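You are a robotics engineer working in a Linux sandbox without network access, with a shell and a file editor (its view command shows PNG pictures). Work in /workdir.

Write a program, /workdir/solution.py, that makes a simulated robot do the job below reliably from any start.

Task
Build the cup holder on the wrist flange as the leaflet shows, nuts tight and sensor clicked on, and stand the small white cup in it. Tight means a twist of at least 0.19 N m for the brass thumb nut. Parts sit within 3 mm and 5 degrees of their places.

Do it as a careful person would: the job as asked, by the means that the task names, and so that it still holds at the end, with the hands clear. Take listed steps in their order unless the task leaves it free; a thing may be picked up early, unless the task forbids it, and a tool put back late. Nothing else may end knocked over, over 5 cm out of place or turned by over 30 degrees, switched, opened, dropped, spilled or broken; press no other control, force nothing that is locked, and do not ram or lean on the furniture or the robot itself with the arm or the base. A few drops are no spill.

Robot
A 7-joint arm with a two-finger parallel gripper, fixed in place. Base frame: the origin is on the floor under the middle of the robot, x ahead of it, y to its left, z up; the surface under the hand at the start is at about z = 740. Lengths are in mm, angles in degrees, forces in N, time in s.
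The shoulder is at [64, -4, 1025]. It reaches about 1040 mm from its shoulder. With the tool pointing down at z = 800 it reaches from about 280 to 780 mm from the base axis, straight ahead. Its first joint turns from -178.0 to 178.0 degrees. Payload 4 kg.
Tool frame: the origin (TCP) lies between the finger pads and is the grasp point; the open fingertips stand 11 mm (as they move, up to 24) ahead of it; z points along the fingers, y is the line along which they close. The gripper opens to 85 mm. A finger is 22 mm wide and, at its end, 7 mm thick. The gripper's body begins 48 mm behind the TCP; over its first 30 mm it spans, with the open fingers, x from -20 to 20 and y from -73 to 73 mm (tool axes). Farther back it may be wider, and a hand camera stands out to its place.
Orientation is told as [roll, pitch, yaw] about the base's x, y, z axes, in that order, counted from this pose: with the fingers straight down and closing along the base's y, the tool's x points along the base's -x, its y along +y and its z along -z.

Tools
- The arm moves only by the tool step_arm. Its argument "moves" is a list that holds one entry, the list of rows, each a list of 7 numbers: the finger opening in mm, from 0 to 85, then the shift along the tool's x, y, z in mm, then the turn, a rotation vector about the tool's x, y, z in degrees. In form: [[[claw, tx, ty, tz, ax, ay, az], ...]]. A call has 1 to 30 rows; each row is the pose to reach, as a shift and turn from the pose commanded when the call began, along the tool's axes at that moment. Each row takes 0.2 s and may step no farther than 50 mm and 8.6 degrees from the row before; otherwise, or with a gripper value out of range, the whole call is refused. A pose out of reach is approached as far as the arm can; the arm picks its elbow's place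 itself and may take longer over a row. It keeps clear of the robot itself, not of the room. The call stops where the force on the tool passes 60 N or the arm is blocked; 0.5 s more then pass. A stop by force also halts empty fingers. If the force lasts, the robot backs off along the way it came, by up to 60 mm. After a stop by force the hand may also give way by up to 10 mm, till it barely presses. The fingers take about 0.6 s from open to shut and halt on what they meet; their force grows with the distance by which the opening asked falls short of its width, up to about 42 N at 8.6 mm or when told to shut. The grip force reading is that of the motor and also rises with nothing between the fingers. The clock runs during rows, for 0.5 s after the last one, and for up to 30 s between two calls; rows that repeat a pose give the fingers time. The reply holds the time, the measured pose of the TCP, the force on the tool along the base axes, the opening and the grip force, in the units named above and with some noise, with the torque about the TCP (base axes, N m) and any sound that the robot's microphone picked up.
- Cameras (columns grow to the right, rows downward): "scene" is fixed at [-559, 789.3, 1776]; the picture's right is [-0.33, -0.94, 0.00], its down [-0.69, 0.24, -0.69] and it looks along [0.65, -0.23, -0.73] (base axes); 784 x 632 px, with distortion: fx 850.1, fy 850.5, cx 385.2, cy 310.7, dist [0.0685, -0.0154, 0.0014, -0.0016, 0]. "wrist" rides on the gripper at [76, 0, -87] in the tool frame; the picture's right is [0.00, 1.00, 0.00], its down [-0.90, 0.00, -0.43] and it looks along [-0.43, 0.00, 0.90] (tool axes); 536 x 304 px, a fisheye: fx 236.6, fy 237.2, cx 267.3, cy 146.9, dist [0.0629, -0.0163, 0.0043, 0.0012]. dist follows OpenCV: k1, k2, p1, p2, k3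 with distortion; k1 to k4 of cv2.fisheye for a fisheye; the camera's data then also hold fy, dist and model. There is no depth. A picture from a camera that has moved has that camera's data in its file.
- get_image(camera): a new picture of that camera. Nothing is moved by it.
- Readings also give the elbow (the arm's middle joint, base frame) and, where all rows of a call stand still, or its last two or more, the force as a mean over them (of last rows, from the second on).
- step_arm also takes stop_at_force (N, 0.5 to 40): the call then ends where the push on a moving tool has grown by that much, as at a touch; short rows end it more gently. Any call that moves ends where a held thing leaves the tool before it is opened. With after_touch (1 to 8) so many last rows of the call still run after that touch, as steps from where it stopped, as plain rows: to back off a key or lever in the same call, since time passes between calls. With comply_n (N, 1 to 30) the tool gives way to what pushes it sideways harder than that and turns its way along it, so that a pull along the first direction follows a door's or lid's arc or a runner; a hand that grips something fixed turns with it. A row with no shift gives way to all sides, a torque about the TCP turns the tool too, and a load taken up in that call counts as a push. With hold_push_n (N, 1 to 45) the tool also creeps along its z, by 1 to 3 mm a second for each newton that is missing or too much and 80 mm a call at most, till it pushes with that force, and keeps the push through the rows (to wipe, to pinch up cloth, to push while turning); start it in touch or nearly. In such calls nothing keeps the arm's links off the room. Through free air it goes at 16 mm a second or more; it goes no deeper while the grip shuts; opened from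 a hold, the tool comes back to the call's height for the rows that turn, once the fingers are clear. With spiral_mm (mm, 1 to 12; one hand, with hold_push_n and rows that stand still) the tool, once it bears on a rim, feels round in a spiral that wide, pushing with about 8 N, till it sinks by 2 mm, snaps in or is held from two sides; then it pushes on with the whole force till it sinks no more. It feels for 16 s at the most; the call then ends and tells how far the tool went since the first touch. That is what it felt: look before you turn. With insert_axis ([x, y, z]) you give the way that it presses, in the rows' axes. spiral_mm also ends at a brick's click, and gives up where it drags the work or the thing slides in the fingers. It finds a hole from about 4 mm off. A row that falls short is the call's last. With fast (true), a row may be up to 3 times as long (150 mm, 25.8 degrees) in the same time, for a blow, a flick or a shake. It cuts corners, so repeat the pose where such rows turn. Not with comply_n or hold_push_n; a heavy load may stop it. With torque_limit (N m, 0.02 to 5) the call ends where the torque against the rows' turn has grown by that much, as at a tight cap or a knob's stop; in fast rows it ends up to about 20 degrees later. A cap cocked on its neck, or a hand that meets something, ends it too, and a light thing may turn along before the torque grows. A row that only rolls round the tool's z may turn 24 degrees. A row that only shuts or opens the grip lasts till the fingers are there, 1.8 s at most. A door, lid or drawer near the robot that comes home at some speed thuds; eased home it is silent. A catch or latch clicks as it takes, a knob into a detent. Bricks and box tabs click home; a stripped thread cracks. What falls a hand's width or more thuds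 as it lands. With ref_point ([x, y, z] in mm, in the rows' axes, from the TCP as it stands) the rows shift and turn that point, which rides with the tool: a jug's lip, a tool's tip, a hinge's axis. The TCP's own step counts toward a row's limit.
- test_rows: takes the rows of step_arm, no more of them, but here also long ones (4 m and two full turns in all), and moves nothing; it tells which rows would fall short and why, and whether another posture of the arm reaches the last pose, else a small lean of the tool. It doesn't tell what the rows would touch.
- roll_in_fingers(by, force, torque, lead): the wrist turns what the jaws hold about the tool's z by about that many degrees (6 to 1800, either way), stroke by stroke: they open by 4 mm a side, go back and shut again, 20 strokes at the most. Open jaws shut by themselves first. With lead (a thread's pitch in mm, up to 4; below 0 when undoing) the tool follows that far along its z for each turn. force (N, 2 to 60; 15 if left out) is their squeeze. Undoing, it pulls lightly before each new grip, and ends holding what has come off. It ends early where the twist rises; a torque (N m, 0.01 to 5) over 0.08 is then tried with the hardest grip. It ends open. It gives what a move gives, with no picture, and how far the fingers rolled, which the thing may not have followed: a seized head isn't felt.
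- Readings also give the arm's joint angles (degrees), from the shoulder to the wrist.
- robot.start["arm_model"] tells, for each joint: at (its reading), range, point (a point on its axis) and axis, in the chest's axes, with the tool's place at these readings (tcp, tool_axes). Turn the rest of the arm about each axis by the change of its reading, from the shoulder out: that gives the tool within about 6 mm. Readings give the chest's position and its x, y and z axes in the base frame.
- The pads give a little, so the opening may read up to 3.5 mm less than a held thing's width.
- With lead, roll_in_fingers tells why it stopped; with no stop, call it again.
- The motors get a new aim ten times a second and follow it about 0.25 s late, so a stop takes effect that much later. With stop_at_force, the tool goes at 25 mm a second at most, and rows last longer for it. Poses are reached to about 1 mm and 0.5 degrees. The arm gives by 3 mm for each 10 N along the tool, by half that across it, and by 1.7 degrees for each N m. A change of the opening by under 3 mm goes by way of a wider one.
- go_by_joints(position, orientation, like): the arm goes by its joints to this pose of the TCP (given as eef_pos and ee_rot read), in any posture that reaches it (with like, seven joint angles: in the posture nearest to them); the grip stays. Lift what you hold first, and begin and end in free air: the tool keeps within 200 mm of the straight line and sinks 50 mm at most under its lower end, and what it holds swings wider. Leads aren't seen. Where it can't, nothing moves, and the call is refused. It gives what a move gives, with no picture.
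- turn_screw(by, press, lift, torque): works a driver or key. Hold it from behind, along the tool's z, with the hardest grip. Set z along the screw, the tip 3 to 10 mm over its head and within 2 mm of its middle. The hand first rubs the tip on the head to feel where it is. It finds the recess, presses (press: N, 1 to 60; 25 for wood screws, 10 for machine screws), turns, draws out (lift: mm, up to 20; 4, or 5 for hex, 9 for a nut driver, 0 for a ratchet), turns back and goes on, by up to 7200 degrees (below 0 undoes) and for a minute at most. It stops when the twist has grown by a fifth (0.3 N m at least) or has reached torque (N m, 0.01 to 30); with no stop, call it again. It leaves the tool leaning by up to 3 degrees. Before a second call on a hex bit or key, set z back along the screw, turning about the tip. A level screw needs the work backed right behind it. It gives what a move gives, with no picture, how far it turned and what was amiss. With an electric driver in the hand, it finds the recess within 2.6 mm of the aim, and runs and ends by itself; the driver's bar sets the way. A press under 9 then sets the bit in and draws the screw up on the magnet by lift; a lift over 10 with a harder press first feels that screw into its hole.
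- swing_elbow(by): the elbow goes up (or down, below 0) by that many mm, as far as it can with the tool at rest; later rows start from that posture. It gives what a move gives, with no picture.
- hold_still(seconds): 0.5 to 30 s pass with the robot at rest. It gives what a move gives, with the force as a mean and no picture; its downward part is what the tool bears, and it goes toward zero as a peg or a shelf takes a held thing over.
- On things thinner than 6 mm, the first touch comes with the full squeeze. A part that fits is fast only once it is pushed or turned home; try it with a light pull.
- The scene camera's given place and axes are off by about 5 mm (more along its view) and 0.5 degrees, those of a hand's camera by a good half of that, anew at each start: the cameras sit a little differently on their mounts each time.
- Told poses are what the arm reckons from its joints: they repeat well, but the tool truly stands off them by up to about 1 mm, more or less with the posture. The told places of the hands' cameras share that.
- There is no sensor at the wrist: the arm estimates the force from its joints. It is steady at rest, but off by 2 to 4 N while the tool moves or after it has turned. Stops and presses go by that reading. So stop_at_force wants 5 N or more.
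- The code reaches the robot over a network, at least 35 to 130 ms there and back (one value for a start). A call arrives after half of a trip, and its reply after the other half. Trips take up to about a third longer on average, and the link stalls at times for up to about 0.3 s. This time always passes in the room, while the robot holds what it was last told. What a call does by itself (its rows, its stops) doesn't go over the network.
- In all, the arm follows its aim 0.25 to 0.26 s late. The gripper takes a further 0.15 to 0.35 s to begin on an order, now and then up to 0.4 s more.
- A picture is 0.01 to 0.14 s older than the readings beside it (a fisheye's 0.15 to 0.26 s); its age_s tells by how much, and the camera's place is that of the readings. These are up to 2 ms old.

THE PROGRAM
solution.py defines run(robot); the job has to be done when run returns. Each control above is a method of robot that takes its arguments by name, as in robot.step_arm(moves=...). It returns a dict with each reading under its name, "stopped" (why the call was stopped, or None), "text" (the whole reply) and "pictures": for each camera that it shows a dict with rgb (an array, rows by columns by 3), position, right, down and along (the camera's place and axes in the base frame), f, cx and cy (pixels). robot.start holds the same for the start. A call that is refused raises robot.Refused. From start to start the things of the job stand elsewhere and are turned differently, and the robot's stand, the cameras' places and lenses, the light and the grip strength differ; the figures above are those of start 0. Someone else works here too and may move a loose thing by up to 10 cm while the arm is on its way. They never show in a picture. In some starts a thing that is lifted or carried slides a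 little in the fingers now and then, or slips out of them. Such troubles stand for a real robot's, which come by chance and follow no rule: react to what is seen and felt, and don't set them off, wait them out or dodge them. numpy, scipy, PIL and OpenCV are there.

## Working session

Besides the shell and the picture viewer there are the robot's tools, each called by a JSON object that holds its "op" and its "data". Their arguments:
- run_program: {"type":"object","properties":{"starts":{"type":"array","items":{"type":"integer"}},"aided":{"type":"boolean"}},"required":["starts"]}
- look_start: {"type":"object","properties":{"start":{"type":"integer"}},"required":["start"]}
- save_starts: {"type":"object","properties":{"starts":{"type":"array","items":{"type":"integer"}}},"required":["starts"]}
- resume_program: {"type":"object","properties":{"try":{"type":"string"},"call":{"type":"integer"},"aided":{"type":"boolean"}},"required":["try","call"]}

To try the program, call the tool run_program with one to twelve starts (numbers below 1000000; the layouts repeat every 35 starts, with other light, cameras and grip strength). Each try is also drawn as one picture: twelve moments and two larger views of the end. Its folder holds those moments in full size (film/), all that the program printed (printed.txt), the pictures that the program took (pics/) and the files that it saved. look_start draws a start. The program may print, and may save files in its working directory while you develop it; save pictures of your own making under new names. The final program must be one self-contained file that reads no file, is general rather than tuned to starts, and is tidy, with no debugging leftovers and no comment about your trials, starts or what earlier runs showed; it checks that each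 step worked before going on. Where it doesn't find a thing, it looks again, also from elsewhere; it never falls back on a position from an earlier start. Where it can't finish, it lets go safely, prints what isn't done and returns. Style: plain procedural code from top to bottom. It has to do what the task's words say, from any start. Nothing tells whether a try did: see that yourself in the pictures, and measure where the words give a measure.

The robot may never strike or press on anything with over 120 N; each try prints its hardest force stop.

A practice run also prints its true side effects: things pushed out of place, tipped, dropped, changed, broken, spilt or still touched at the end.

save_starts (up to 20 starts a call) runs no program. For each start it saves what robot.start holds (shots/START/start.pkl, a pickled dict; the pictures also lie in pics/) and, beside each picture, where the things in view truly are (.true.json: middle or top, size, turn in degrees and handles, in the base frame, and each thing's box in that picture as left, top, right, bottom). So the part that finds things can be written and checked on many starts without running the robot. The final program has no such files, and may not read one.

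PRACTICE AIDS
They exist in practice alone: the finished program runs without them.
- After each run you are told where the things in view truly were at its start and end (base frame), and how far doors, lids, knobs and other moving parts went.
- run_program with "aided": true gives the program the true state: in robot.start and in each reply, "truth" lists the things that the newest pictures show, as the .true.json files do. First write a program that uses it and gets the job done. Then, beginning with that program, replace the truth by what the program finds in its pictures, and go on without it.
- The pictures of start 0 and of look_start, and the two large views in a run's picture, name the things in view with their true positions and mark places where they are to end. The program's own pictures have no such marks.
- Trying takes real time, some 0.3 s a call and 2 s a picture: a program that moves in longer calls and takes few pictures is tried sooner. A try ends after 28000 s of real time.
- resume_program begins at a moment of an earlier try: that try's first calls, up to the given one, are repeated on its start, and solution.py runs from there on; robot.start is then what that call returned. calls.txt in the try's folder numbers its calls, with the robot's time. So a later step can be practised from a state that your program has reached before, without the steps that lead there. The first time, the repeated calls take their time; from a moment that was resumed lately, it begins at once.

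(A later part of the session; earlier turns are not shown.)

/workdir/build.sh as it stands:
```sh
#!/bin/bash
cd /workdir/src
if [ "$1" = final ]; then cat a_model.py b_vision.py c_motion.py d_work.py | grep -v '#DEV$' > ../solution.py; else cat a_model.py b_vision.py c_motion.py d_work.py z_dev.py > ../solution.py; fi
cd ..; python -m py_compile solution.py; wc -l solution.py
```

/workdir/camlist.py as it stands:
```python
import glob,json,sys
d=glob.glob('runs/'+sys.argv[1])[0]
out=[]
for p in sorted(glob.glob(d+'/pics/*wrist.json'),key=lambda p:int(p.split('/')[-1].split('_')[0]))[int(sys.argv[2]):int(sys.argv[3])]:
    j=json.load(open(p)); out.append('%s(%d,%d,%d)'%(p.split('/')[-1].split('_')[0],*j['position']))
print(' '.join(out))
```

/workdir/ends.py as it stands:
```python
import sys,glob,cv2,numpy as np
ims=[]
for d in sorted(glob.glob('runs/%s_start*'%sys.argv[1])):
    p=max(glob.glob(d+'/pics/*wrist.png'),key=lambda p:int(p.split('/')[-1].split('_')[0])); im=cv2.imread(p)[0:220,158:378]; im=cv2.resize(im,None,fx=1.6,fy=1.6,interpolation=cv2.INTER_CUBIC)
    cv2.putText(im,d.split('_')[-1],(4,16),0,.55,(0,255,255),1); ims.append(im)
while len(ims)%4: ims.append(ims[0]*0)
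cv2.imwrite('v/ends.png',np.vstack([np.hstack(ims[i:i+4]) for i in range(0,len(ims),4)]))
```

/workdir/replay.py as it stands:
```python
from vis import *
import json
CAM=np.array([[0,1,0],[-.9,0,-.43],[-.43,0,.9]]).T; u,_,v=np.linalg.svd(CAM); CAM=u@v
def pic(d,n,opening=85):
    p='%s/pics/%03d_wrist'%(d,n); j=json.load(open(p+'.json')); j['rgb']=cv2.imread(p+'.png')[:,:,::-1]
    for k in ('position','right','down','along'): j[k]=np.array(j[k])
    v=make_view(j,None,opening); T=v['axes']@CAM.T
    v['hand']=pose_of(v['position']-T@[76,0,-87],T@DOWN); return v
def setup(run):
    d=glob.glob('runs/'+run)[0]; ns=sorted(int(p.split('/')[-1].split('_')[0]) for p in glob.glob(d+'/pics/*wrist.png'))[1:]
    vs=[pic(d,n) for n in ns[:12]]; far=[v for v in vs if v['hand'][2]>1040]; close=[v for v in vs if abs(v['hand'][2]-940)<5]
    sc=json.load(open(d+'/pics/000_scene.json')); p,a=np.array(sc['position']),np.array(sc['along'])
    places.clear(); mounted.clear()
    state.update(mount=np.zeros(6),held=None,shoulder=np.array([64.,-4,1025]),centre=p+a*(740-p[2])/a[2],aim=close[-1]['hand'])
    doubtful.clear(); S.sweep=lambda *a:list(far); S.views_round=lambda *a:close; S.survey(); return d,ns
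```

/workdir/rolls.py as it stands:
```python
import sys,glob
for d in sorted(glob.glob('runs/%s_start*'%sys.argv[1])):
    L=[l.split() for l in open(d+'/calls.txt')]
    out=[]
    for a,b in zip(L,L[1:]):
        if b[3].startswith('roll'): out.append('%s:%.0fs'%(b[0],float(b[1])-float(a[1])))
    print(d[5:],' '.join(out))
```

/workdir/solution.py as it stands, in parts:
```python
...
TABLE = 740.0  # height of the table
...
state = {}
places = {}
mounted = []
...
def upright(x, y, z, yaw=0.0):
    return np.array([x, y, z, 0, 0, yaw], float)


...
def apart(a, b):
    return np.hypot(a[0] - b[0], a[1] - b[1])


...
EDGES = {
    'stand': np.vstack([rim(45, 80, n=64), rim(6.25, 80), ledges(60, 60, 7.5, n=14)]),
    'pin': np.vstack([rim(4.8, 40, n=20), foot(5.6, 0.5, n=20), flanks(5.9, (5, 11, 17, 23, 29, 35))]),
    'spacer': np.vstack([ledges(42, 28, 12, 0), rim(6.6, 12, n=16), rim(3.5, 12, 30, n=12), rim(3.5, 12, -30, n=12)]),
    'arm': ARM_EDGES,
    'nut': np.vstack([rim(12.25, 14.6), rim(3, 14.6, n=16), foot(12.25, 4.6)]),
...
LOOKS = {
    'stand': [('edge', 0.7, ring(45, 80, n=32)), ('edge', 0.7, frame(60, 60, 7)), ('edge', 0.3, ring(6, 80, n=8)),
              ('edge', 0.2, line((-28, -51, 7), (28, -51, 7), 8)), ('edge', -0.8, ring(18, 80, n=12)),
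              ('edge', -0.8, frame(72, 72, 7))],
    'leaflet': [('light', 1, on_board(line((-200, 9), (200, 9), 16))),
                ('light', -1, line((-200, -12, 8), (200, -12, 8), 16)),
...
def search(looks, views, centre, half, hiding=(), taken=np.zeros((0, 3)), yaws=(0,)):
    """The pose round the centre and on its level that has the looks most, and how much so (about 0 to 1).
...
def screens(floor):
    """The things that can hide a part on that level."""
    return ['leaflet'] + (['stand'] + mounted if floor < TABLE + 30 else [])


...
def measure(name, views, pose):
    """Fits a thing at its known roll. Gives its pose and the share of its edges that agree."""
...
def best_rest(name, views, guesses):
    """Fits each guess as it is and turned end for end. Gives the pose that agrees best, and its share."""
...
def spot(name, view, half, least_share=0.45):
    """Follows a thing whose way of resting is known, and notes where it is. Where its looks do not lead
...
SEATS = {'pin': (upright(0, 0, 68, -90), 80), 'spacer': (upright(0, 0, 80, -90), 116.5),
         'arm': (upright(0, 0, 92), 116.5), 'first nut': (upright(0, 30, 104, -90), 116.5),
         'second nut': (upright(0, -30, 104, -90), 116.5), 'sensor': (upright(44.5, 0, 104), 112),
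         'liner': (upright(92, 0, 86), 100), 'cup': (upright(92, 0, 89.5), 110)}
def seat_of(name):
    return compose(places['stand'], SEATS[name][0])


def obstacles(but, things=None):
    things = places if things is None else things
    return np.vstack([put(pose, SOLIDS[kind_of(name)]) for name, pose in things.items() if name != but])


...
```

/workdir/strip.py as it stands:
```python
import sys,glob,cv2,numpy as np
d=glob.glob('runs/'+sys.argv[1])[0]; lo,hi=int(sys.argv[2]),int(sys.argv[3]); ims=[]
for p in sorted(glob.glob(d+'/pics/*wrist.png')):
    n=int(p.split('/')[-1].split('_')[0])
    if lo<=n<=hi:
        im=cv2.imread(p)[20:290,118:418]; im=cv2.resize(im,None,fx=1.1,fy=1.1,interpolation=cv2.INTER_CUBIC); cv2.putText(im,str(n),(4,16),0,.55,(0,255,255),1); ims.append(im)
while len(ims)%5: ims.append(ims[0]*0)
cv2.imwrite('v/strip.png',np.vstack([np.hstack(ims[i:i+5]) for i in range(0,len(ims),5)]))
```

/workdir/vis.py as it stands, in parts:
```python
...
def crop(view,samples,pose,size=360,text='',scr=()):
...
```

{"op": "run_program", "data": {"starts": [118,246,249,250,256,259,260,266,267,269,270,271], "aided": false}}

```text
start 118: the program ran to its end; ended at 943 s after 429 calls; force stops 0; side effects: none; picture: runs/035_start118/film.png
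truly, at the start (base frame, mm): brass centring pin middle [56.0, 708.0, 760.0], turned 85.0 degrees; black spacer plate middle [65.0, 572.0, 746.0], turned 140.0 degrees; beige ring arm middle [205.0, 679.0, 750.0], turned 37.0 degrees; blue ring liner middle [572.0, 336.0, 752.0], turned 80.0 degrees; small white vanilla cup middle [410.0, 424.0, 781.0], turned -108.0 degrees; brass thumb nut middle [221.0, 494.0, 747.0], turned 168.0 degrees; brass thumb nut middle [248.0, 330.0, 747.0], turned -1.0 degrees; orange cup sensor middle [503.0, 191.0, 751.0], turned 77.0 degrees
truly, at the end (base frame, mm): brass centring pin middle [347.0, 502.0, 828.0], turned 34.0 degrees; black spacer plate middle [346.0, 503.0, 826.0], turned 135.0 degrees; beige ring arm middle [382.0, 468.0, 842.0], turned -45.0 degrees; blue ring liner middle [411.0, 437.0, 838.0], turned -175.0 degrees; small white vanilla cup middle [412.0, 438.0, 870.0], turned 37.0 degrees; brass thumb nut middle [325.0, 481.0, 851.0], turned 120.0 degrees; brass thumb nut middle [368.0, 523.0, 851.0], turned -99.0 degrees; orange cup sensor middle [378.0, 472.0, 856.0], turned -81.0 degrees; leaflet middle [653.0, 595.0, 873.0], turned -50.0 degrees; steel pin block middle [120.0, 502.0, 748.0], turned -45.0 degrees
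Trying again: the first nut slipped out of the fingers
Trying again: the sensor slipped out of the fingers
Trying again: the sensor slipped out of the fingers
The cup holder is built and the cup stands in it.

start 246: the program ran to its end; ended at 824 s after 329 calls; force stops 0; side effects: none; picture: runs/035_start246/film.png
truly, at the start (base frame, mm): brass centring pin middle [248.0, 264.0, 760.0], turned 103.0 degrees; black spacer plate middle [165.0, 565.0, 746.0], turned 132.0 degrees; beige ring arm middle [33.0, 729.0, 750.0], turned 31.0 degrees; blue ring liner middle [371.0, 241.0, 752.0], turned -55.0 degrees; small white vanilla cup middle [406.0, 500.0, 781.0], turned 34.0 degrees; brass thumb nut middle [-36.0, 510.0, 747.0], turned 170.0 degrees; brass thumb nut middle [262.0, 520.0, 747.0], turned -103.0 degrees; orange cup sensor middle [167.0, 394.0, 751.0], turned 135.0 degrees; steel pin block middle [85.0, 467.0, 748.0], turned -45.0 degrees
truly, at the end (base frame, mm): brass centring pin middle [311.0, 467.0, 828.0], turned 102.0 degrees; black spacer plate middle [311.0, 467.0, 826.0], turned 135.0 degrees; beige ring arm middle [346.0, 431.0, 842.0], turned -45.0 degrees; blue ring liner middle [376.0, 401.0, 838.0], turned 35.0 degrees; small white vanilla cup middle [376.0, 401.0, 870.0], turned 109.0 degrees; brass thumb nut middle [290.0, 445.0, 851.0], turned 78.0 degrees; brass thumb nut middle [332.0, 488.0, 851.0], turned 136.0 degrees; orange cup sensor middle [342.0, 435.0, 856.0], turned -168.0 degrees; leaflet middle [590.0, 554.0, 873.0], turned -43.0 degrees; steel pin block middle [85.0, 467.0, 748.0], turned -45.0 degrees
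Trying again: the arm slipped out of the fingers
The cup holder is built and the cup stands in it.

start 249: the program ran to its end; ended at 811 s after 332 calls; force stops 0; side effects: none; picture: runs/035_start249/film.png
truly, at the start (base frame, mm): brass centring pin middle [247.0, 519.0, 760.0], turned 128.0 degrees; black spacer plate middle [135.0, 648.0, 746.0], turned -136.0 degrees; beige ring arm middle [249.0, 734.0, 750.0], turned -158.0 degrees; blue ring liner middle [289.0, 474.0, 752.0], turned 38.0 degrees; small white vanilla cup middle [427.0, 312.0, 781.0], turned -174.0 degrees; brass thumb nut middle [479.0, 433.0, 747.0], turned 146.0 degrees; brass thumb nut middle [531.0, 495.0, 747.0], turned 122.0 degrees; orange cup sensor middle [457.0, 220.0, 751.0], turned -80.0 degrees; steel pin block middle [156.0, 537.0, 748.0], turned -45.0 degrees
truly, at the end (base frame, mm): brass centring pin middle [382.0, 537.0, 828.0], turned 128.0 degrees; black spacer plate middle [382.0, 538.0, 826.0], turned 135.0 degrees; beige ring arm middle [417.0, 502.0, 842.0], turned -45.0 degrees; blue ring liner middle [447.0, 473.0, 838.0], turned 99.0 degrees; small white vanilla cup middle [448.0, 472.0, 870.0], turned -84.0 degrees; brass thumb nut middle [361.0, 516.0, 851.0], turned -109.0 degrees; brass thumb nut middle [403.0, 559.0, 851.0], turned 91.0 degrees; orange cup sensor middle [413.0, 506.0, 856.0], turned 25.0 degrees; leaflet middle [640.0, 666.0, 873.0], turned -35.0 degrees; steel pin block middle [156.0, 537.0, 748.0], turned -45.0 degrees
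Trying again: the second nut slipped out of the fingers
The cup holder is built and the cup stands in it.

start 250: the program ran to its end; ended at 792 s after 278 calls; force stops 0; side effects: none; picture: runs/035_start250/film.png
truly, at the start (base frame, mm): brass centring pin middle [103.0, 637.0, 760.0], turned 98.0 degrees; black spacer plate middle [295.0, 562.0, 746.0], turned -27.0 degrees; beige ring arm middle [168.0, 812.0, 750.0], turned 106.0 degrees; blue ring liner middle [511.0, 454.0, 752.0], turned 99.0 degrees; small white vanilla cup middle [636.0, 146.0, 781.0], turned 22.0 degrees; brass thumb nut middle [459.0, 145.0, 747.0], turned 79.0 degrees; brass thumb nut middle [280.0, 377.0, 747.0], turned 49.0 degrees; orange cup sensor middle [498.0, 338.0, 751.0], turned -130.0 degrees; steel pin block middle [156.0, 467.0, 748.0], turned -45.0 degrees
truly, at the end (base frame, mm): brass centring pin middle [382.0, 467.0, 828.0], turned 53.0 degrees; black spacer plate middle [381.0, 467.0, 826.0], turned -45.0 degrees; beige ring arm middle [417.0, 432.0, 842.0], turned -45.0 degrees; blue ring liner middle [446.0, 402.0, 838.0], turned -170.0 degrees; small white vanilla cup middle [446.0, 402.0, 870.0], turned 142.0 degrees; brass thumb nut middle [361.0, 445.0, 851.0], turned 85.0 degrees; brass thumb nut middle [403.0, 488.0, 851.0], turned -4.0 degrees; orange cup sensor middle [413.0, 436.0, 856.0], turned 19.0 degrees; leaflet middle [593.0, 659.0, 873.0], turned -53.0 degrees; steel pin block middle [156.0, 467.0, 748.0], turned -45.0 degrees
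The cup holder is built and the cup stands in it.

start 256: the program ran to its end; ended at 737 s after 282 calls; force stops 0; side effects: none; picture: runs/035_start256/film.png
truly, at the start (base frame, mm): brass centring pin middle [331.0, 574.0, 760.0], turned -134.0 degrees; black spacer plate middle [-47.0, 533.0, 746.0], turned 51.0 degrees; beige ring arm middle [35.0, 825.0, 750.0], turned 112.0 degrees; blue ring liner middle [179.0, 471.0, 752.0], turned 147.0 degrees; small white vanilla cup middle [313.0, 282.0, 781.0], turned 110.0 degrees; brass thumb nut middle [275.0, 384.0, 747.0], turned -3.0 degrees; brass thumb nut middle [78.0, 423.0, 747.0], turned 161.0 degrees; orange cup sensor middle [624.0, 336.0, 751.0], turned 59.0 degrees; leaflet middle [489.0, 661.0, 873.0], turned -44.0 degrees
truly, at the end (base frame, mm): brass centring pin middle [276.0, 502.0, 828.0], turned -149.0 degrees; black spacer plate middle [276.0, 503.0, 826.0], turned -45.0 degrees; beige ring arm middle [311.0, 468.0, 842.0], turned -45.0 degrees; blue ring liner middle [340.0, 437.0, 838.0], turned -138.0 degrees; small white vanilla cup middle [341.0, 437.0, 870.0], turned -161.0 degrees; brass thumb nut middle [297.0, 523.0, 851.0], turned -31.0 degrees; brass thumb nut middle [255.0, 481.0, 851.0], turned 85.0 degrees; orange cup sensor middle [307.0, 472.0, 856.0], turned 165.0 degrees; leaflet middle [489.0, 661.0, 873.0], turned -44.0 degrees; steel pin block middle [50.0, 502.0, 748.0], turned -45.0 degrees
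The cup holder is built and the cup stands in it.

start 259: the program ran to its end; ended at 767 s after 264 calls; force stops 0; side effects: none; picture: runs/035_start259/film.png
truly, at the start (base frame, mm): brass centring pin middle [212.0, 374.0, 760.0], turned -50.0 degrees; black spacer plate middle [187.0, 587.0, 746.0], turned -66.0 degrees; beige ring arm middle [269.0, 675.0, 750.0], turned 132.0 degrees; blue ring liner middle [485.0, 487.0, 752.0], turned -147.0 degrees; small white vanilla cup middle [323.0, 336.0, 781.0], turned 23.0 degrees; brass thumb nut middle [352.0, 262.0, 747.0], turned 140.0 degrees; brass thumb nut middle [252.0, 510.0, 747.0], turned -89.0 degrees; orange cup sensor middle [260.0, 449.0, 751.0], turned -3.0 degrees
truly, at the end (base frame, mm): brass centring pin middle [346.0, 502.0, 828.0], turned -64.0 degrees; black spacer plate middle [346.0, 502.0, 826.0], turned -45.0 degrees; beige ring arm middle [381.0, 467.0, 842.0], turned -45.0 degrees; blue ring liner middle [410.0, 437.0, 838.0], turned -57.0 degrees; small white vanilla cup middle [412.0, 438.0, 870.0], turned 98.0 degrees; brass thumb nut middle [325.0, 481.0, 851.0], turned 85.0 degrees; brass thumb nut middle [368.0, 523.0, 851.0], turned 129.0 degrees; orange cup sensor middle [377.0, 471.0, 856.0], turned 73.0 degrees; leaflet middle [557.0, 678.0, 873.0], turned -36.0 degrees; steel pin block middle [120.0, 502.0, 748.0], turned -45.0 degrees
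The cup holder is built and the cup stands in it.

start 260: the program ran to its end; ended at 1370 s after 517 calls; force stops 0; side effects: none; picture: runs/035_start260/film.png
truly, at the start (base frame, mm): brass centring pin middle [63.0, 569.0, 760.0], turned 54.0 degrees; black spacer plate middle [319.0, 741.0, 746.0], turned -94.0 degrees; beige ring arm middle [120.0, 768.0, 750.0], turned -10.0 degrees; blue ring liner middle [494.0, 300.0, 752.0], turned 142.0 degrees; small white vanilla cup middle [609.0, 327.0, 781.0], turned -23.0 degrees; brass thumb nut middle [435.0, 609.0, 747.0], turned -95.0 degrees; brass thumb nut middle [260.0, 565.0, 747.0], turned -150.0 degrees; orange cup sensor middle [115.0, 605.0, 751.0], turned 132.0 degrees
truly, at the end (base frame, mm): brass centring pin middle [382.0, 537.0, 828.0], turned 22.0 degrees; black spacer plate middle [382.0, 537.0, 826.0], turned -45.0 degrees; beige ring arm middle [416.0, 502.0, 842.0], turned -45.0 degrees; blue ring liner middle [447.0, 471.0, 838.0], turned -127.0 degrees; small white vanilla cup middle [448.0, 471.0, 870.0], turned -73.0 degrees; brass thumb nut middle [403.0, 559.0, 851.0], turned -123.0 degrees; brass thumb nut middle [361.0, 516.0, 851.0], turned 155.0 degrees; orange cup sensor middle [412.0, 506.0, 856.0], turned -159.0 degrees; leaflet middle [606.0, 721.0, 873.0], turned -42.0 degrees; steel pin block middle [156.0, 537.0, 748.0], turned -45.0 degrees
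Trying again: the sensor slipped out of the fingers
Trying again: the cup slipped out of the fingers
The cup holder is built and the cup stands in it.

start 266: the program ran to its end; ended at 761 s after 278 calls; force stops 0; side effects: none; picture: runs/035_start266/film.png
truly, at the start (base frame, mm): brass centring pin middle [183.0, 616.0, 760.0], turned -118.0 degrees; black spacer plate middle [-5.0, 694.0, 746.0], turned -94.0 degrees; beige ring arm middle [108.0, 850.0, 750.0], turned 41.0 degrees; blue ring liner middle [478.0, 352.0, 752.0], turned -141.0 degrees; small white vanilla cup middle [285.0, 375.0, 781.0], turned -28.0 degrees; brass thumb nut middle [223.0, 673.0, 747.0], turned -172.0 degrees; brass thumb nut middle [237.0, 571.0, 747.0], turned -89.0 degrees; orange cup sensor middle [450.0, 231.0, 751.0], turned 37.0 degrees; steel pin block middle [85.0, 608.0, 748.0], turned -45.0 degrees
truly, at the end (base frame, mm): brass centring pin middle [311.0, 608.0, 828.0], turned -148.0 degrees; black spacer plate middle [311.0, 608.0, 826.0], turned -45.0 degrees; beige ring arm middle [346.0, 573.0, 842.0], turned -46.0 degrees; blue ring liner middle [376.0, 543.0, 838.0], turned -51.0 degrees; small white vanilla cup middle [376.0, 542.0, 870.0], turned 47.0 degrees; brass thumb nut middle [290.0, 587.0, 851.0], turned 100.0 degrees; brass thumb nut middle [332.0, 629.0, 851.0], turned -113.0 degrees; orange cup sensor middle [342.0, 577.0, 856.0], turned 142.0 degrees; leaflet middle [543.0, 678.0, 873.0], turned -43.0 degrees; steel pin block middle [85.0, 608.0, 748.0], turned -45.0 degrees
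The cup holder is built and the cup stands in it.

start 267: the program ran to its end; ended at 1010 s after 351 calls; force stops 0; side effects: none; picture: runs/035_start267/film.png
truly, at the start (base frame, mm): brass centring pin middle [112.0, 672.0, 760.0], turned 23.0 degrees; black spacer plate middle [98.0, 453.0, 746.0], turned 138.0 degrees; beige ring arm middle [-8.0, 837.0, 750.0], turned 64.0 degrees; blue ring liner middle [257.0, 240.0, 752.0], turned 14.0 degrees; small white vanilla cup middle [349.0, 478.0, 781.0], turned 57.0 degrees; brass thumb nut middle [363.0, 376.0, 747.0], turned -153.0 degrees; brass thumb nut middle [383.0, 574.0, 747.0], turned -127.0 degrees; orange cup sensor middle [300.0, 662.0, 751.0], turned -135.0 degrees; steel pin block middle [14.0, 537.0, 748.0], turned -45.0 degrees
truly, at the end (base frame, mm): brass centring pin middle [240.0, 538.0, 828.0], turned -22.0 degrees; black spacer plate middle [240.0, 538.0, 826.0], turned 135.0 degrees; beige ring arm middle [275.0, 503.0, 842.0], turned -45.0 degrees; blue ring liner middle [306.0, 473.0, 838.0], turned 83.0 degrees; small white vanilla cup middle [305.0, 472.0, 870.0], turned 123.0 degrees; brass thumb nut middle [219.0, 516.0, 851.0], turned 173.0 degrees; brass thumb nut middle [262.0, 559.0, 851.0], turned -167.0 degrees; orange cup sensor middle [272.0, 507.0, 856.0], turned -82.0 degrees; leaflet middle [450.0, 732.0, 873.0], turned -53.0 degrees; steel pin block middle [14.0, 537.0, 748.0], turned -45.0 degrees
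Left out a view: the arm finds no way (it found no way there; nothing moved)
Trying again: the sensor slipped out of the fingers
The cup holder is built and the cup stands in it.

start 269: the program ran to its end; ended at 890 s after 388 calls; force stops 0; side effects: none; picture: runs/035_start269/film.png
truly, at the start (base frame, mm): brass centring pin middle [223.0, 783.0, 760.0], turned 62.0 degrees; black spacer plate middle [-29.0, 780.0, 746.0], turned 128.0 degrees; beige ring arm middle [221.0, 602.0, 750.0], turned -131.0 degrees; blue ring liner middle [153.0, 420.0, 752.0], turned 19.0 degrees; small white vanilla cup middle [319.0, 258.0, 781.0], turned -158.0 degrees; brass thumb nut middle [99.0, 601.0, 747.0], turned 155.0 degrees; brass thumb nut middle [380.0, 338.0, 747.0], turned 102.0 degrees; orange cup sensor middle [483.0, 408.0, 751.0], turned 29.0 degrees
truly, at the end (base frame, mm): brass centring pin middle [275.0, 502.0, 828.0], turned -10.0 degrees; black spacer plate middle [276.0, 502.0, 826.0], turned 135.0 degrees; beige ring arm middle [311.0, 466.0, 842.0], turned -45.0 degrees; blue ring liner middle [340.0, 437.0, 838.0], turned 79.0 degrees; small white vanilla cup middle [340.0, 437.0, 870.0], turned -68.0 degrees; brass thumb nut middle [297.0, 523.0, 851.0], turned 94.0 degrees; brass thumb nut middle [255.0, 481.0, 851.0], turned 66.0 degrees; orange cup sensor middle [307.0, 470.0, 856.0], turned 120.0 degrees; leaflet middle [548.0, 640.0, 873.0], turned -46.0 degrees; steel pin block middle [50.0, 502.0, 748.0], turned -45.0 degrees
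The cup holder is built and the cup stands in it.

start 270: the program ran to its end; ended at 955 s after 435 calls; force stops 0; side effects: none; picture: runs/035_start270/film.png
truly, at the start (base frame, mm): brass centring pin middle [211.0, 314.0, 760.0], turned 144.0 degrees; black spacer plate middle [131.0, 718.0, 746.0], turned -54.0 degrees; beige ring arm middle [315.0, 595.0, 750.0], turned 70.0 degrees; blue ring liner middle [333.0, 220.0, 752.0], turned -90.0 degrees; small white vanilla cup middle [424.0, 311.0, 781.0], turned 118.0 degrees; brass thumb nut middle [-1.0, 582.0, 747.0], turned -73.0 degrees; brass thumb nut middle [555.0, 414.0, 747.0], turned 6.0 degrees; orange cup sensor middle [566.0, 201.0, 751.0], turned -84.0 degrees; steel pin block middle [120.0, 431.0, 748.0], turned -45.0 degrees
truly, at the end (base frame, mm): brass centring pin middle [347.0, 431.0, 828.0], turned 126.0 degrees; black spacer plate middle [347.0, 431.0, 826.0], turned -45.0 degrees; beige ring arm middle [382.0, 396.0, 842.0], turned -45.0 degrees; blue ring liner middle [412.0, 366.0, 838.0], turned 0.0 degrees; small white vanilla cup middle [411.0, 366.0, 870.0], turned -151.0 degrees; brass thumb nut middle [325.0, 410.0, 851.0], turned -127.0 degrees; brass thumb nut middle [368.0, 453.0, 851.0], turned 11.0 degrees; orange cup sensor middle [378.0, 400.0, 856.0], turned 97.0 degrees; leaflet middle [605.0, 610.0, 873.0], turned -46.0 degrees; steel pin block middle [120.0, 431.0, 748.0], turned -45.0 degrees
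Trying again: the pin slipped out of the fingers
Trying again: the spacer slipped out of the fingers
Trying again: the second nut slipped out of the fingers
The cup holder is built and the cup stands in it.

start 271: the program ran to its end; ended at 745 s after 282 calls; force stops 0; side effects: none; picture: runs/035_start271/film.png
truly, at the start (base frame, mm): brass centring pin middle [386.0, 195.0, 760.0], turned 72.0 degrees; black spacer plate middle [14.0, 541.0, 746.0], turned 172.0 degrees; beige ring arm middle [259.0, 740.0, 750.0], turned 67.0 degrees; blue ring liner middle [261.0, 288.0, 752.0], turned -118.0 degrees; small white vanilla cup middle [565.0, 204.0, 781.0], turned -77.0 degrees; brass thumb nut middle [480.0, 382.0, 747.0], turned -50.0 degrees; brass thumb nut middle [513.0, 273.0, 747.0], turned 111.0 degrees; orange cup sensor middle [448.0, 74.0, 751.0], turned 63.0 degrees; steel pin block middle [156.0, 396.0, 748.0], turned -45.0 degrees
truly, at the end (base frame, mm): brass centring pin middle [382.0, 396.0, 828.0], turned 87.0 degrees; black spacer plate middle [382.0, 396.0, 826.0], turned 135.0 degrees; beige ring arm middle [417.0, 360.0, 842.0], turned -45.0 degrees; blue ring liner middle [447.0, 330.0, 838.0], turned -43.0 degrees; small white vanilla cup middle [447.0, 331.0, 870.0], turned 28.0 degrees; brass thumb nut middle [403.0, 417.0, 851.0], turned 3.0 degrees; brass thumb nut middle [361.0, 375.0, 851.0], turned 143.0 degrees; orange cup sensor middle [413.0, 364.0, 856.0], turned -177.0 degrees; leaflet middle [575.0, 545.0, 873.0], turned -45.0 degrees; steel pin block middle [156.0, 396.0, 748.0], turned -45.0 degrees
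The cup holder is built and the cup stands in it.
```

```bash
cd /workdir; cmp solution.py final_035.py && echo same; python rolls.py 035; sed -i "s/p=sorted(glob.glob(d+'\/pics\/\*wrist.png'))\[-1\]/p=max(glob.glob(d+'\/pics\/*wrist.png'),key=lambda p:int(p.split('\/')[-1].split('_')[0]))/" ends.py; python ends.py 035; python camlist.py 035_start260 40 110; python camlist.py 035_start267 0 16
```

```text
same
035_start118 242:62s 243:72s 244:51s 253:13s 274:63s 275:72s 276:49s 285:12s
035_start246 214:63s 215:72s 216:49s 225:12s 249:64s 250:73s 251:50s 260:12s
035_start249 220:62s 221:72s 222:50s 231:13s 252:62s 253:72s 254:49s 263:12s
035_start250 165:63s 166:72s 167:51s 176:56s 197:63s 198:72s 199:49s 208:12s
035_start256 166:62s 167:72s 168:49s 177:11s 201:63s 202:60s 203:62s 212:11s
035_start259 152:62s 153:72s 154:49s 163:12s 184:63s 185:59s 186:63s 195:43s
035_start260 229:62s 230:72s 231:56s 240:75s 249:75s 258:13s 279:63s 280:72s 281:49s 290:60s 299:62s
035_start266 165:62s 166:72s 167:51s 176:12s 197:62s 198:72s 199:51s 208:14s
035_start267 178:62s 179:72s 180:50s 189:72s 198:66s 208:23s 229:62s 230:72s 231:51s 240:24s
035_start269 274:62s 275:72s 276:50s 285:13s 306:63s 307:72s 308:49s 317:13s
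035_start270 217:63s 218:72s 219:59s 228:12s 307:63s 308:72s 309:49s 318:13s
035_start271 170:63s 171:73s 172:49s 181:12s 202:64s 203:72s 204:49s 213:13s
244(421,441,1003) 248(422,440,881) 257(457,612,983) 260(457,612,976) 300(479,567,1002) 304(280,638,1002) 308(279,638,881) 317(415,570,983) 347(435,536,1002) 351(135,677,1003) 355(134,678,888) 364(141,614,1003) 368(277,682,1003) 372(347,548,1002) 377(173,604,1106) 381(267,653,1106) 385(318,557,1105) 390(64,617,1002) 395(188,703,1003) 399(273,579,1003) 403(186,672,1002) 407(185,673,888) 415(359,559,986) 420(360,559,1003) 424(548,353,1003) 428(548,353,885) 436(393,525,972) 444(392,526,1002) 448(675,364,1002) 452(678,366,942) 457(556,418,1002) 461(703,382,1002) 465(666,235,1003) 469(675,364,1002) 473(677,366,942) 478(557,418,1003) 482(702,382,1003) 486(666,236,1002) 490(675,364,1002) 495(677,365,942) 502(553,417,1003) 506(701,380,1002) 510(663,234,1003) 514(650,175,953) 518(652,176,865) 535(521,375,1003) 539(666,334,1002) 543(626,189,1002) 548(639,320,1002) 552(640,323,942) 560(391,525,1006) 565(392,525,1043)
000(-106,375,1206) 004(203,503,1160) 009(66,539,1159) 013(-75,537,1160) 019(427,334,1159) 024(499,212,1160) 028(538,75,1160) 034(166,524,1025) 039(212,610,1026) 043(306,580,1025) 048(292,482,1025) 054(386,544,1002) 059(386,544,942) 077(111,747,1002) 081(111,748,906) 091(293,590,966)
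```

View /workdir/v/ends.png

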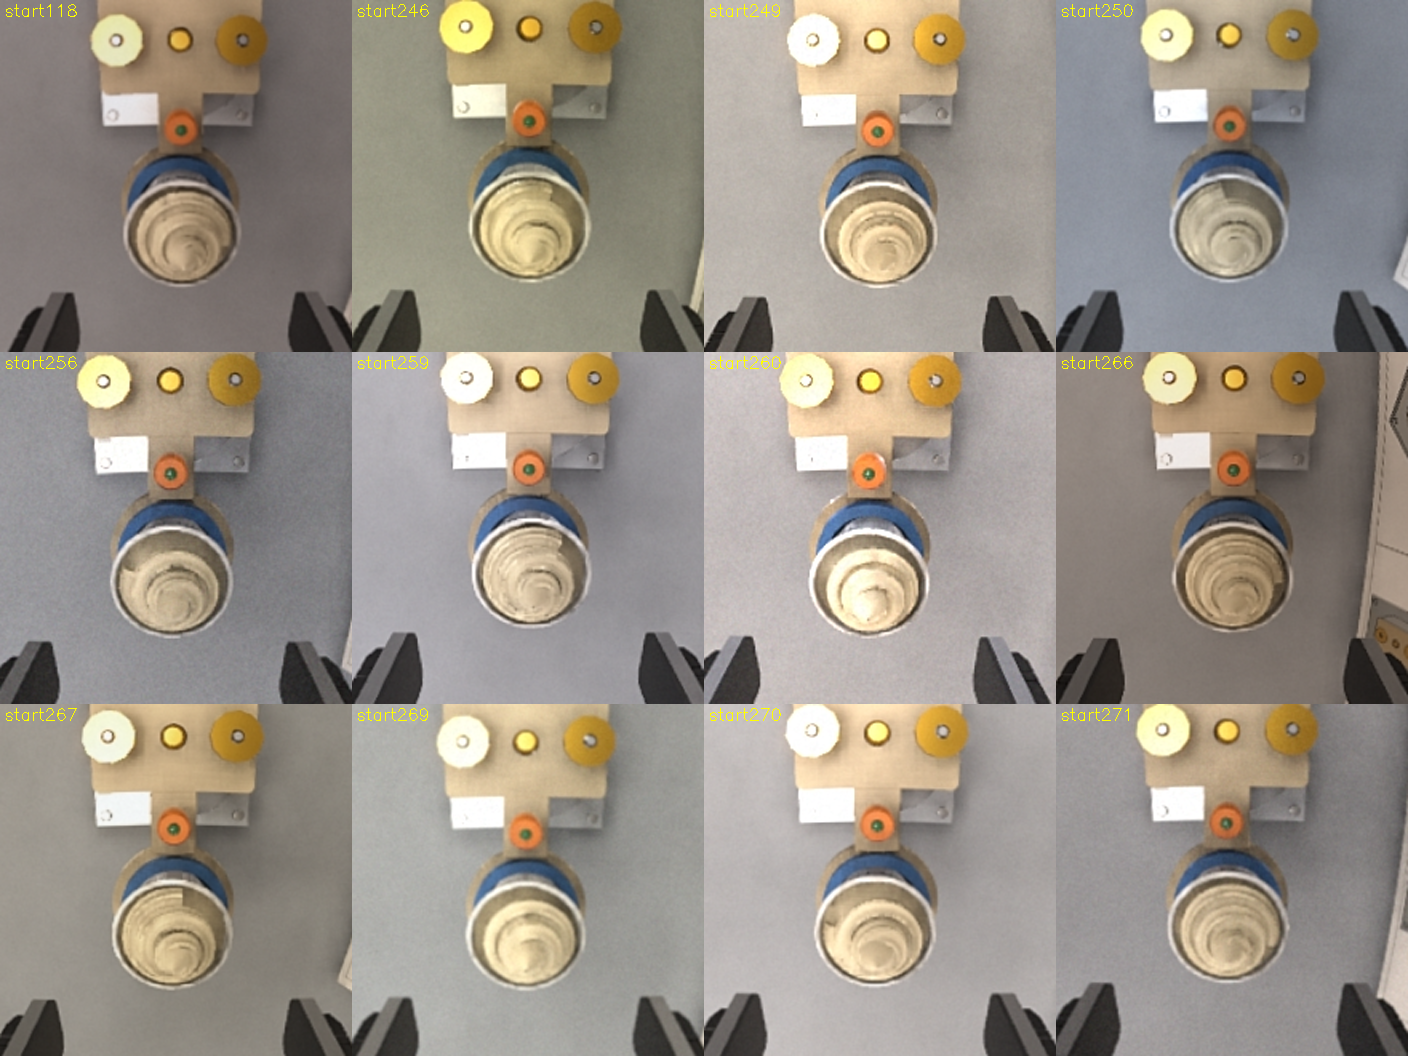

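```bash
cd /workdir && python strip.py 035_start260 444 565; grep -n "" runs/035_start260/calls.txt | sed -n '392,460p' | cut -d: -f2 | tr '\n' ';'
```

```text
392 1193.4 s step_arm;393 1195.2 s step_arm;394 1196.6 s step_arm;395 1197.6 s step_arm;396 1198.7 s hold_still;397 1198.8 s get_image;398 1199.0 s test_rows;399 1203.0 s step_arm;400 1204.0 s hold_still;401 1204.1 s get_image;402 1204.3 s test_rows;403 1205.8 s step_arm;404 1206.9 s hold_still;405 1207.0 s get_image;406 1208.2 s step_arm;407 1208.3 s test_rows;408 1211.5 s step_arm;409 1212.6 s hold_still;410 1212.7 s get_image;411 1212.8 s test_rows;412 1216.0 s step_arm;413 1217.1 s hold_still;414 1217.2 s get_image;415 1217.3 s test_rows;416 1220.5 s step_arm;417 1221.6 s hold_still;418 1221.7 s get_image;419 1224.7 s test_rows;420 1227.9 s step_arm;421 1229.0 s hold_still;422 1229.1 s get_image;423 1229.3 s test_rows;424 1230.7 s step_arm;425 1231.8 s hold_still;426 1231.9 s get_image;427 1233.1 s step_arm;428 1233.2 s test_rows;429 1236.4 s step_arm;430 1237.5 s hold_still;431 1237.6 s get_image;432 1237.7 s test_rows;433 1240.9 s step_arm;434 1242.0 s hold_still;435 1242.1 s get_image;436 1242.2 s test_rows;437 1245.4 s step_arm;438 1246.5 s hold_still;439 1246.6 s get_image;440 1249.5 s test_rows;441 1252.7 s step_arm;442 1253.8 s hold_still;443 1253.9 s get_image;444 1254.1 s test_rows;445 1255.5 s step_arm;446 1256.6 s hold_still;447 1256.7 s get_image;448 1260.3 s step_arm;449 1262.2 s step_arm;450 1265.3 s step_arm;451 1265.3 s test_rows;452 1268.5 s step_arm;453 1269.6 s hold_still;454 1269.8 s get_image;455 1269.8 s test_rows;456 1273.0 s step_arm;457 1274.1 s hold_still;458 1274.2 s get_image;459 1274.3 s test_rows;460 1277.5 s step_arm;
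```

View /workdir/v/strip.png

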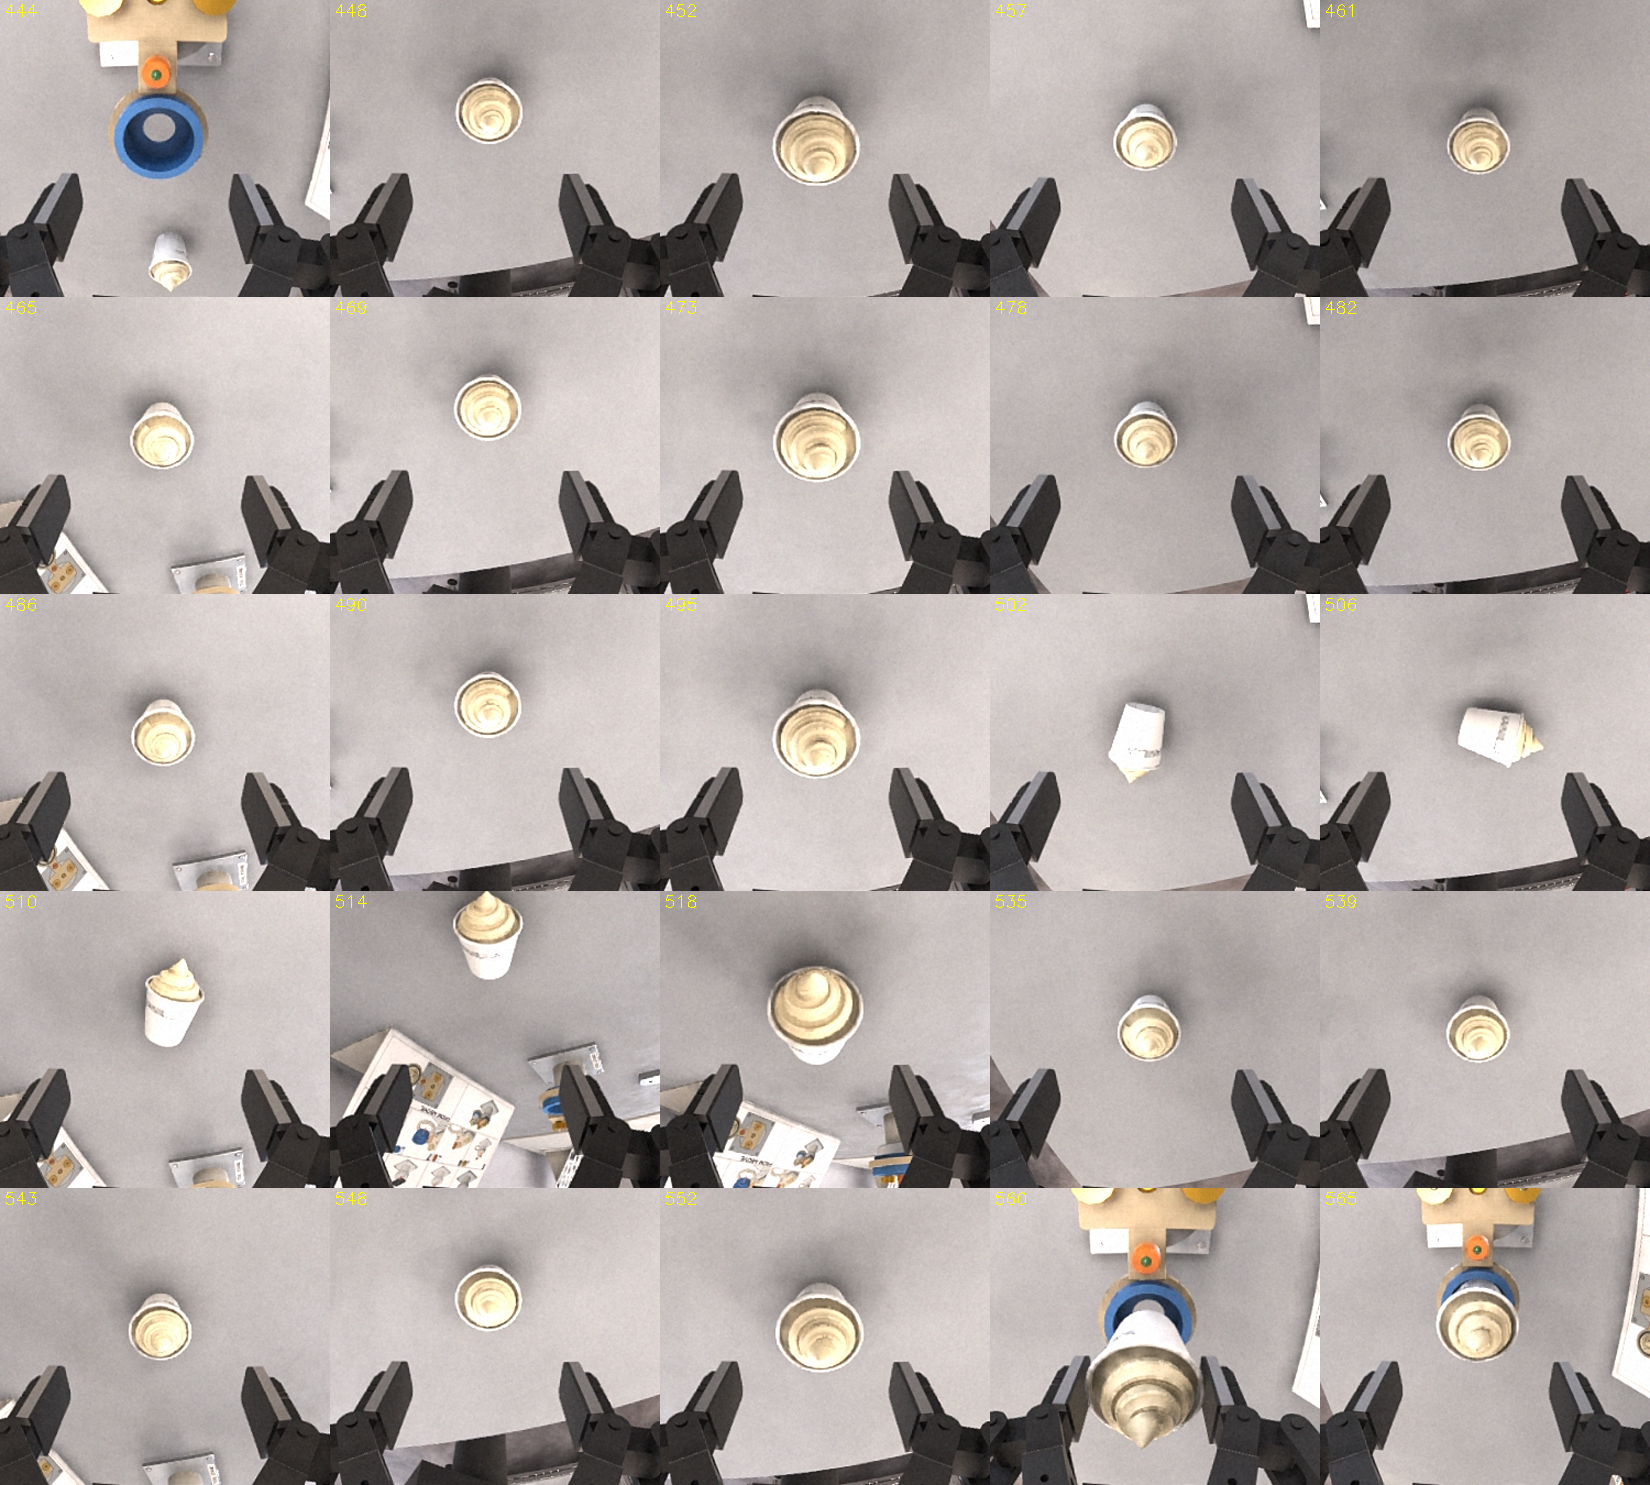

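```bash
cd /workdir && ./build.sh && cat > t70.py <<'EOF'
from replay import *
np.set_printoptions(precision=2,suppress=True,linewidth=200)
S.dev_log=lambda *a:None
d,ns=setup('035_start260')
print(places['cup'], state['mount'])
for n in list(SEATS)[:-1]: places[n]=seat_of(n); mounted.append(n)
S.dev_log=print
ims=[]
for h,l in ((448,452),(469,473),(490,495),(548,552)):
    hi,lo=pic(d,h,74),pic(d,l,74)
    if h==548: places['cup']=upright(*lo['hand'][:2],740)
    print(search(LOOKS['cup'],[hi],places['cup'],120,screens(TABLE),obstacles('cup')))
    spot('cup',hi,120); planned=places['cup']; print('  hand',lo['hand'])
    seen,share=measure('cup',[lo],planned); print('  low',seen,share,apart(seen,planned))
    print('  both',best_rest('cup',[hi,lo],[seen]))
    ims+=[crop(hi,EDGES['cup'],planned),crop(lo,EDGES['cup'],seen)]
cv2.imwrite('v/m.png',np.vstack([np.hstack(ims[0::2]),np.hstack(ims[1::2])])[:,:,::-1])
EOF
python t70.py; cp final_035.py solution.py
```

```text
1452 solution.py
[610.37 325.23 740.     0.     0.     0.  ] [ 4.55  1.19 -0.8  -0.3   0.14 -0.1 ]
(array([612.37, 329.23, 740.  ,   0.  ,   0.  ,   0.  ]), np.float32(1.3398504))
spot cup [611.97 327.51 740.     0.    -0.     0.  ] 0.45 0.62 moved 2.8
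  hand [ 612.92  328.03  855.41    0.11   -0.08 -150.2 ]
  low [609.06 326.51 740.     0.    -0.     0.  ] 0.9772727272727273 3.0834009187341374
   rest cup [609.23 326.63 740.     0.    -0.     0.  ] share 0.96 merit 1.02
  both (array([609.23, 326.63, 740.  ,   0.  ,  -0.  ,   0.  ]), np.float64(0.9602272727272727))
(array([611.97, 327.51, 740.  ,   0.  ,   0.  ,   0.  ]), np.float32(1.1682973))
spot cup [612.28 326.7  740.     0.    -0.     0.  ] 0.45 0.59 moved 0.9
  hand [ 611.88  327.77  855.5     0.26    0.15 -150.  ]
  low [611.4  326.22 740.     0.    -0.     0.  ] 0.5568181818181818 0.9950151722408844
   rest cup [609.22 326.37 740.     0.    -0.     0.  ] share 0.96 merit 1.02
  both (array([609.22, 326.37, 740.  ,   0.  ,  -0.  ,   0.  ]), np.float64(0.9602272727272727))
(array([612.28, 328.7 , 740.  ,   0.  ,   0.  ,   0.  ]), np.float32(1.2208252))
spot cup [611.88 327.02 740.     0.    -0.     0.  ] 0.45 0.62 moved 0.5
  hand [ 611.76  327.46  855.63    0.14    0.2  -150.  ]
  low [609.09 326.37 740.     0.    -0.     0.  ] 0.9431818181818182 2.8695936001309854
   rest cup [609.1  326.43 740.     0.    -0.     0.  ] share 0.97 merit 1.03
  both (array([609.1 , 326.43, 740.  ,   0.  ,  -0.  ,   0.  ]), np.float64(0.9715909090909091))
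(array([574.54, 283.74, 740.  ,   0.  ,   0.  ,   0.  ]), np.float32(1.2003616))
spot cup [573.07 283.11 740.     0.    -0.     0.  ] 0.45 0.98 moved 3.0
  hand [ 574.54  285.74  855.74   -0.12   -0.03 -150.18]
  low [572.81 283.02 740.     0.    -0.     0.  ] 0.9772727272727273 0.2689071952702852
   rest cup [572.89 283.05 740.     0.    -0.     0.  ] share 0.98 merit 1.04
  both (array([572.89, 283.05, 740.  ,   0.  ,  -0.  ,   0.  ]), np.float64(0.9772727272727273))
```

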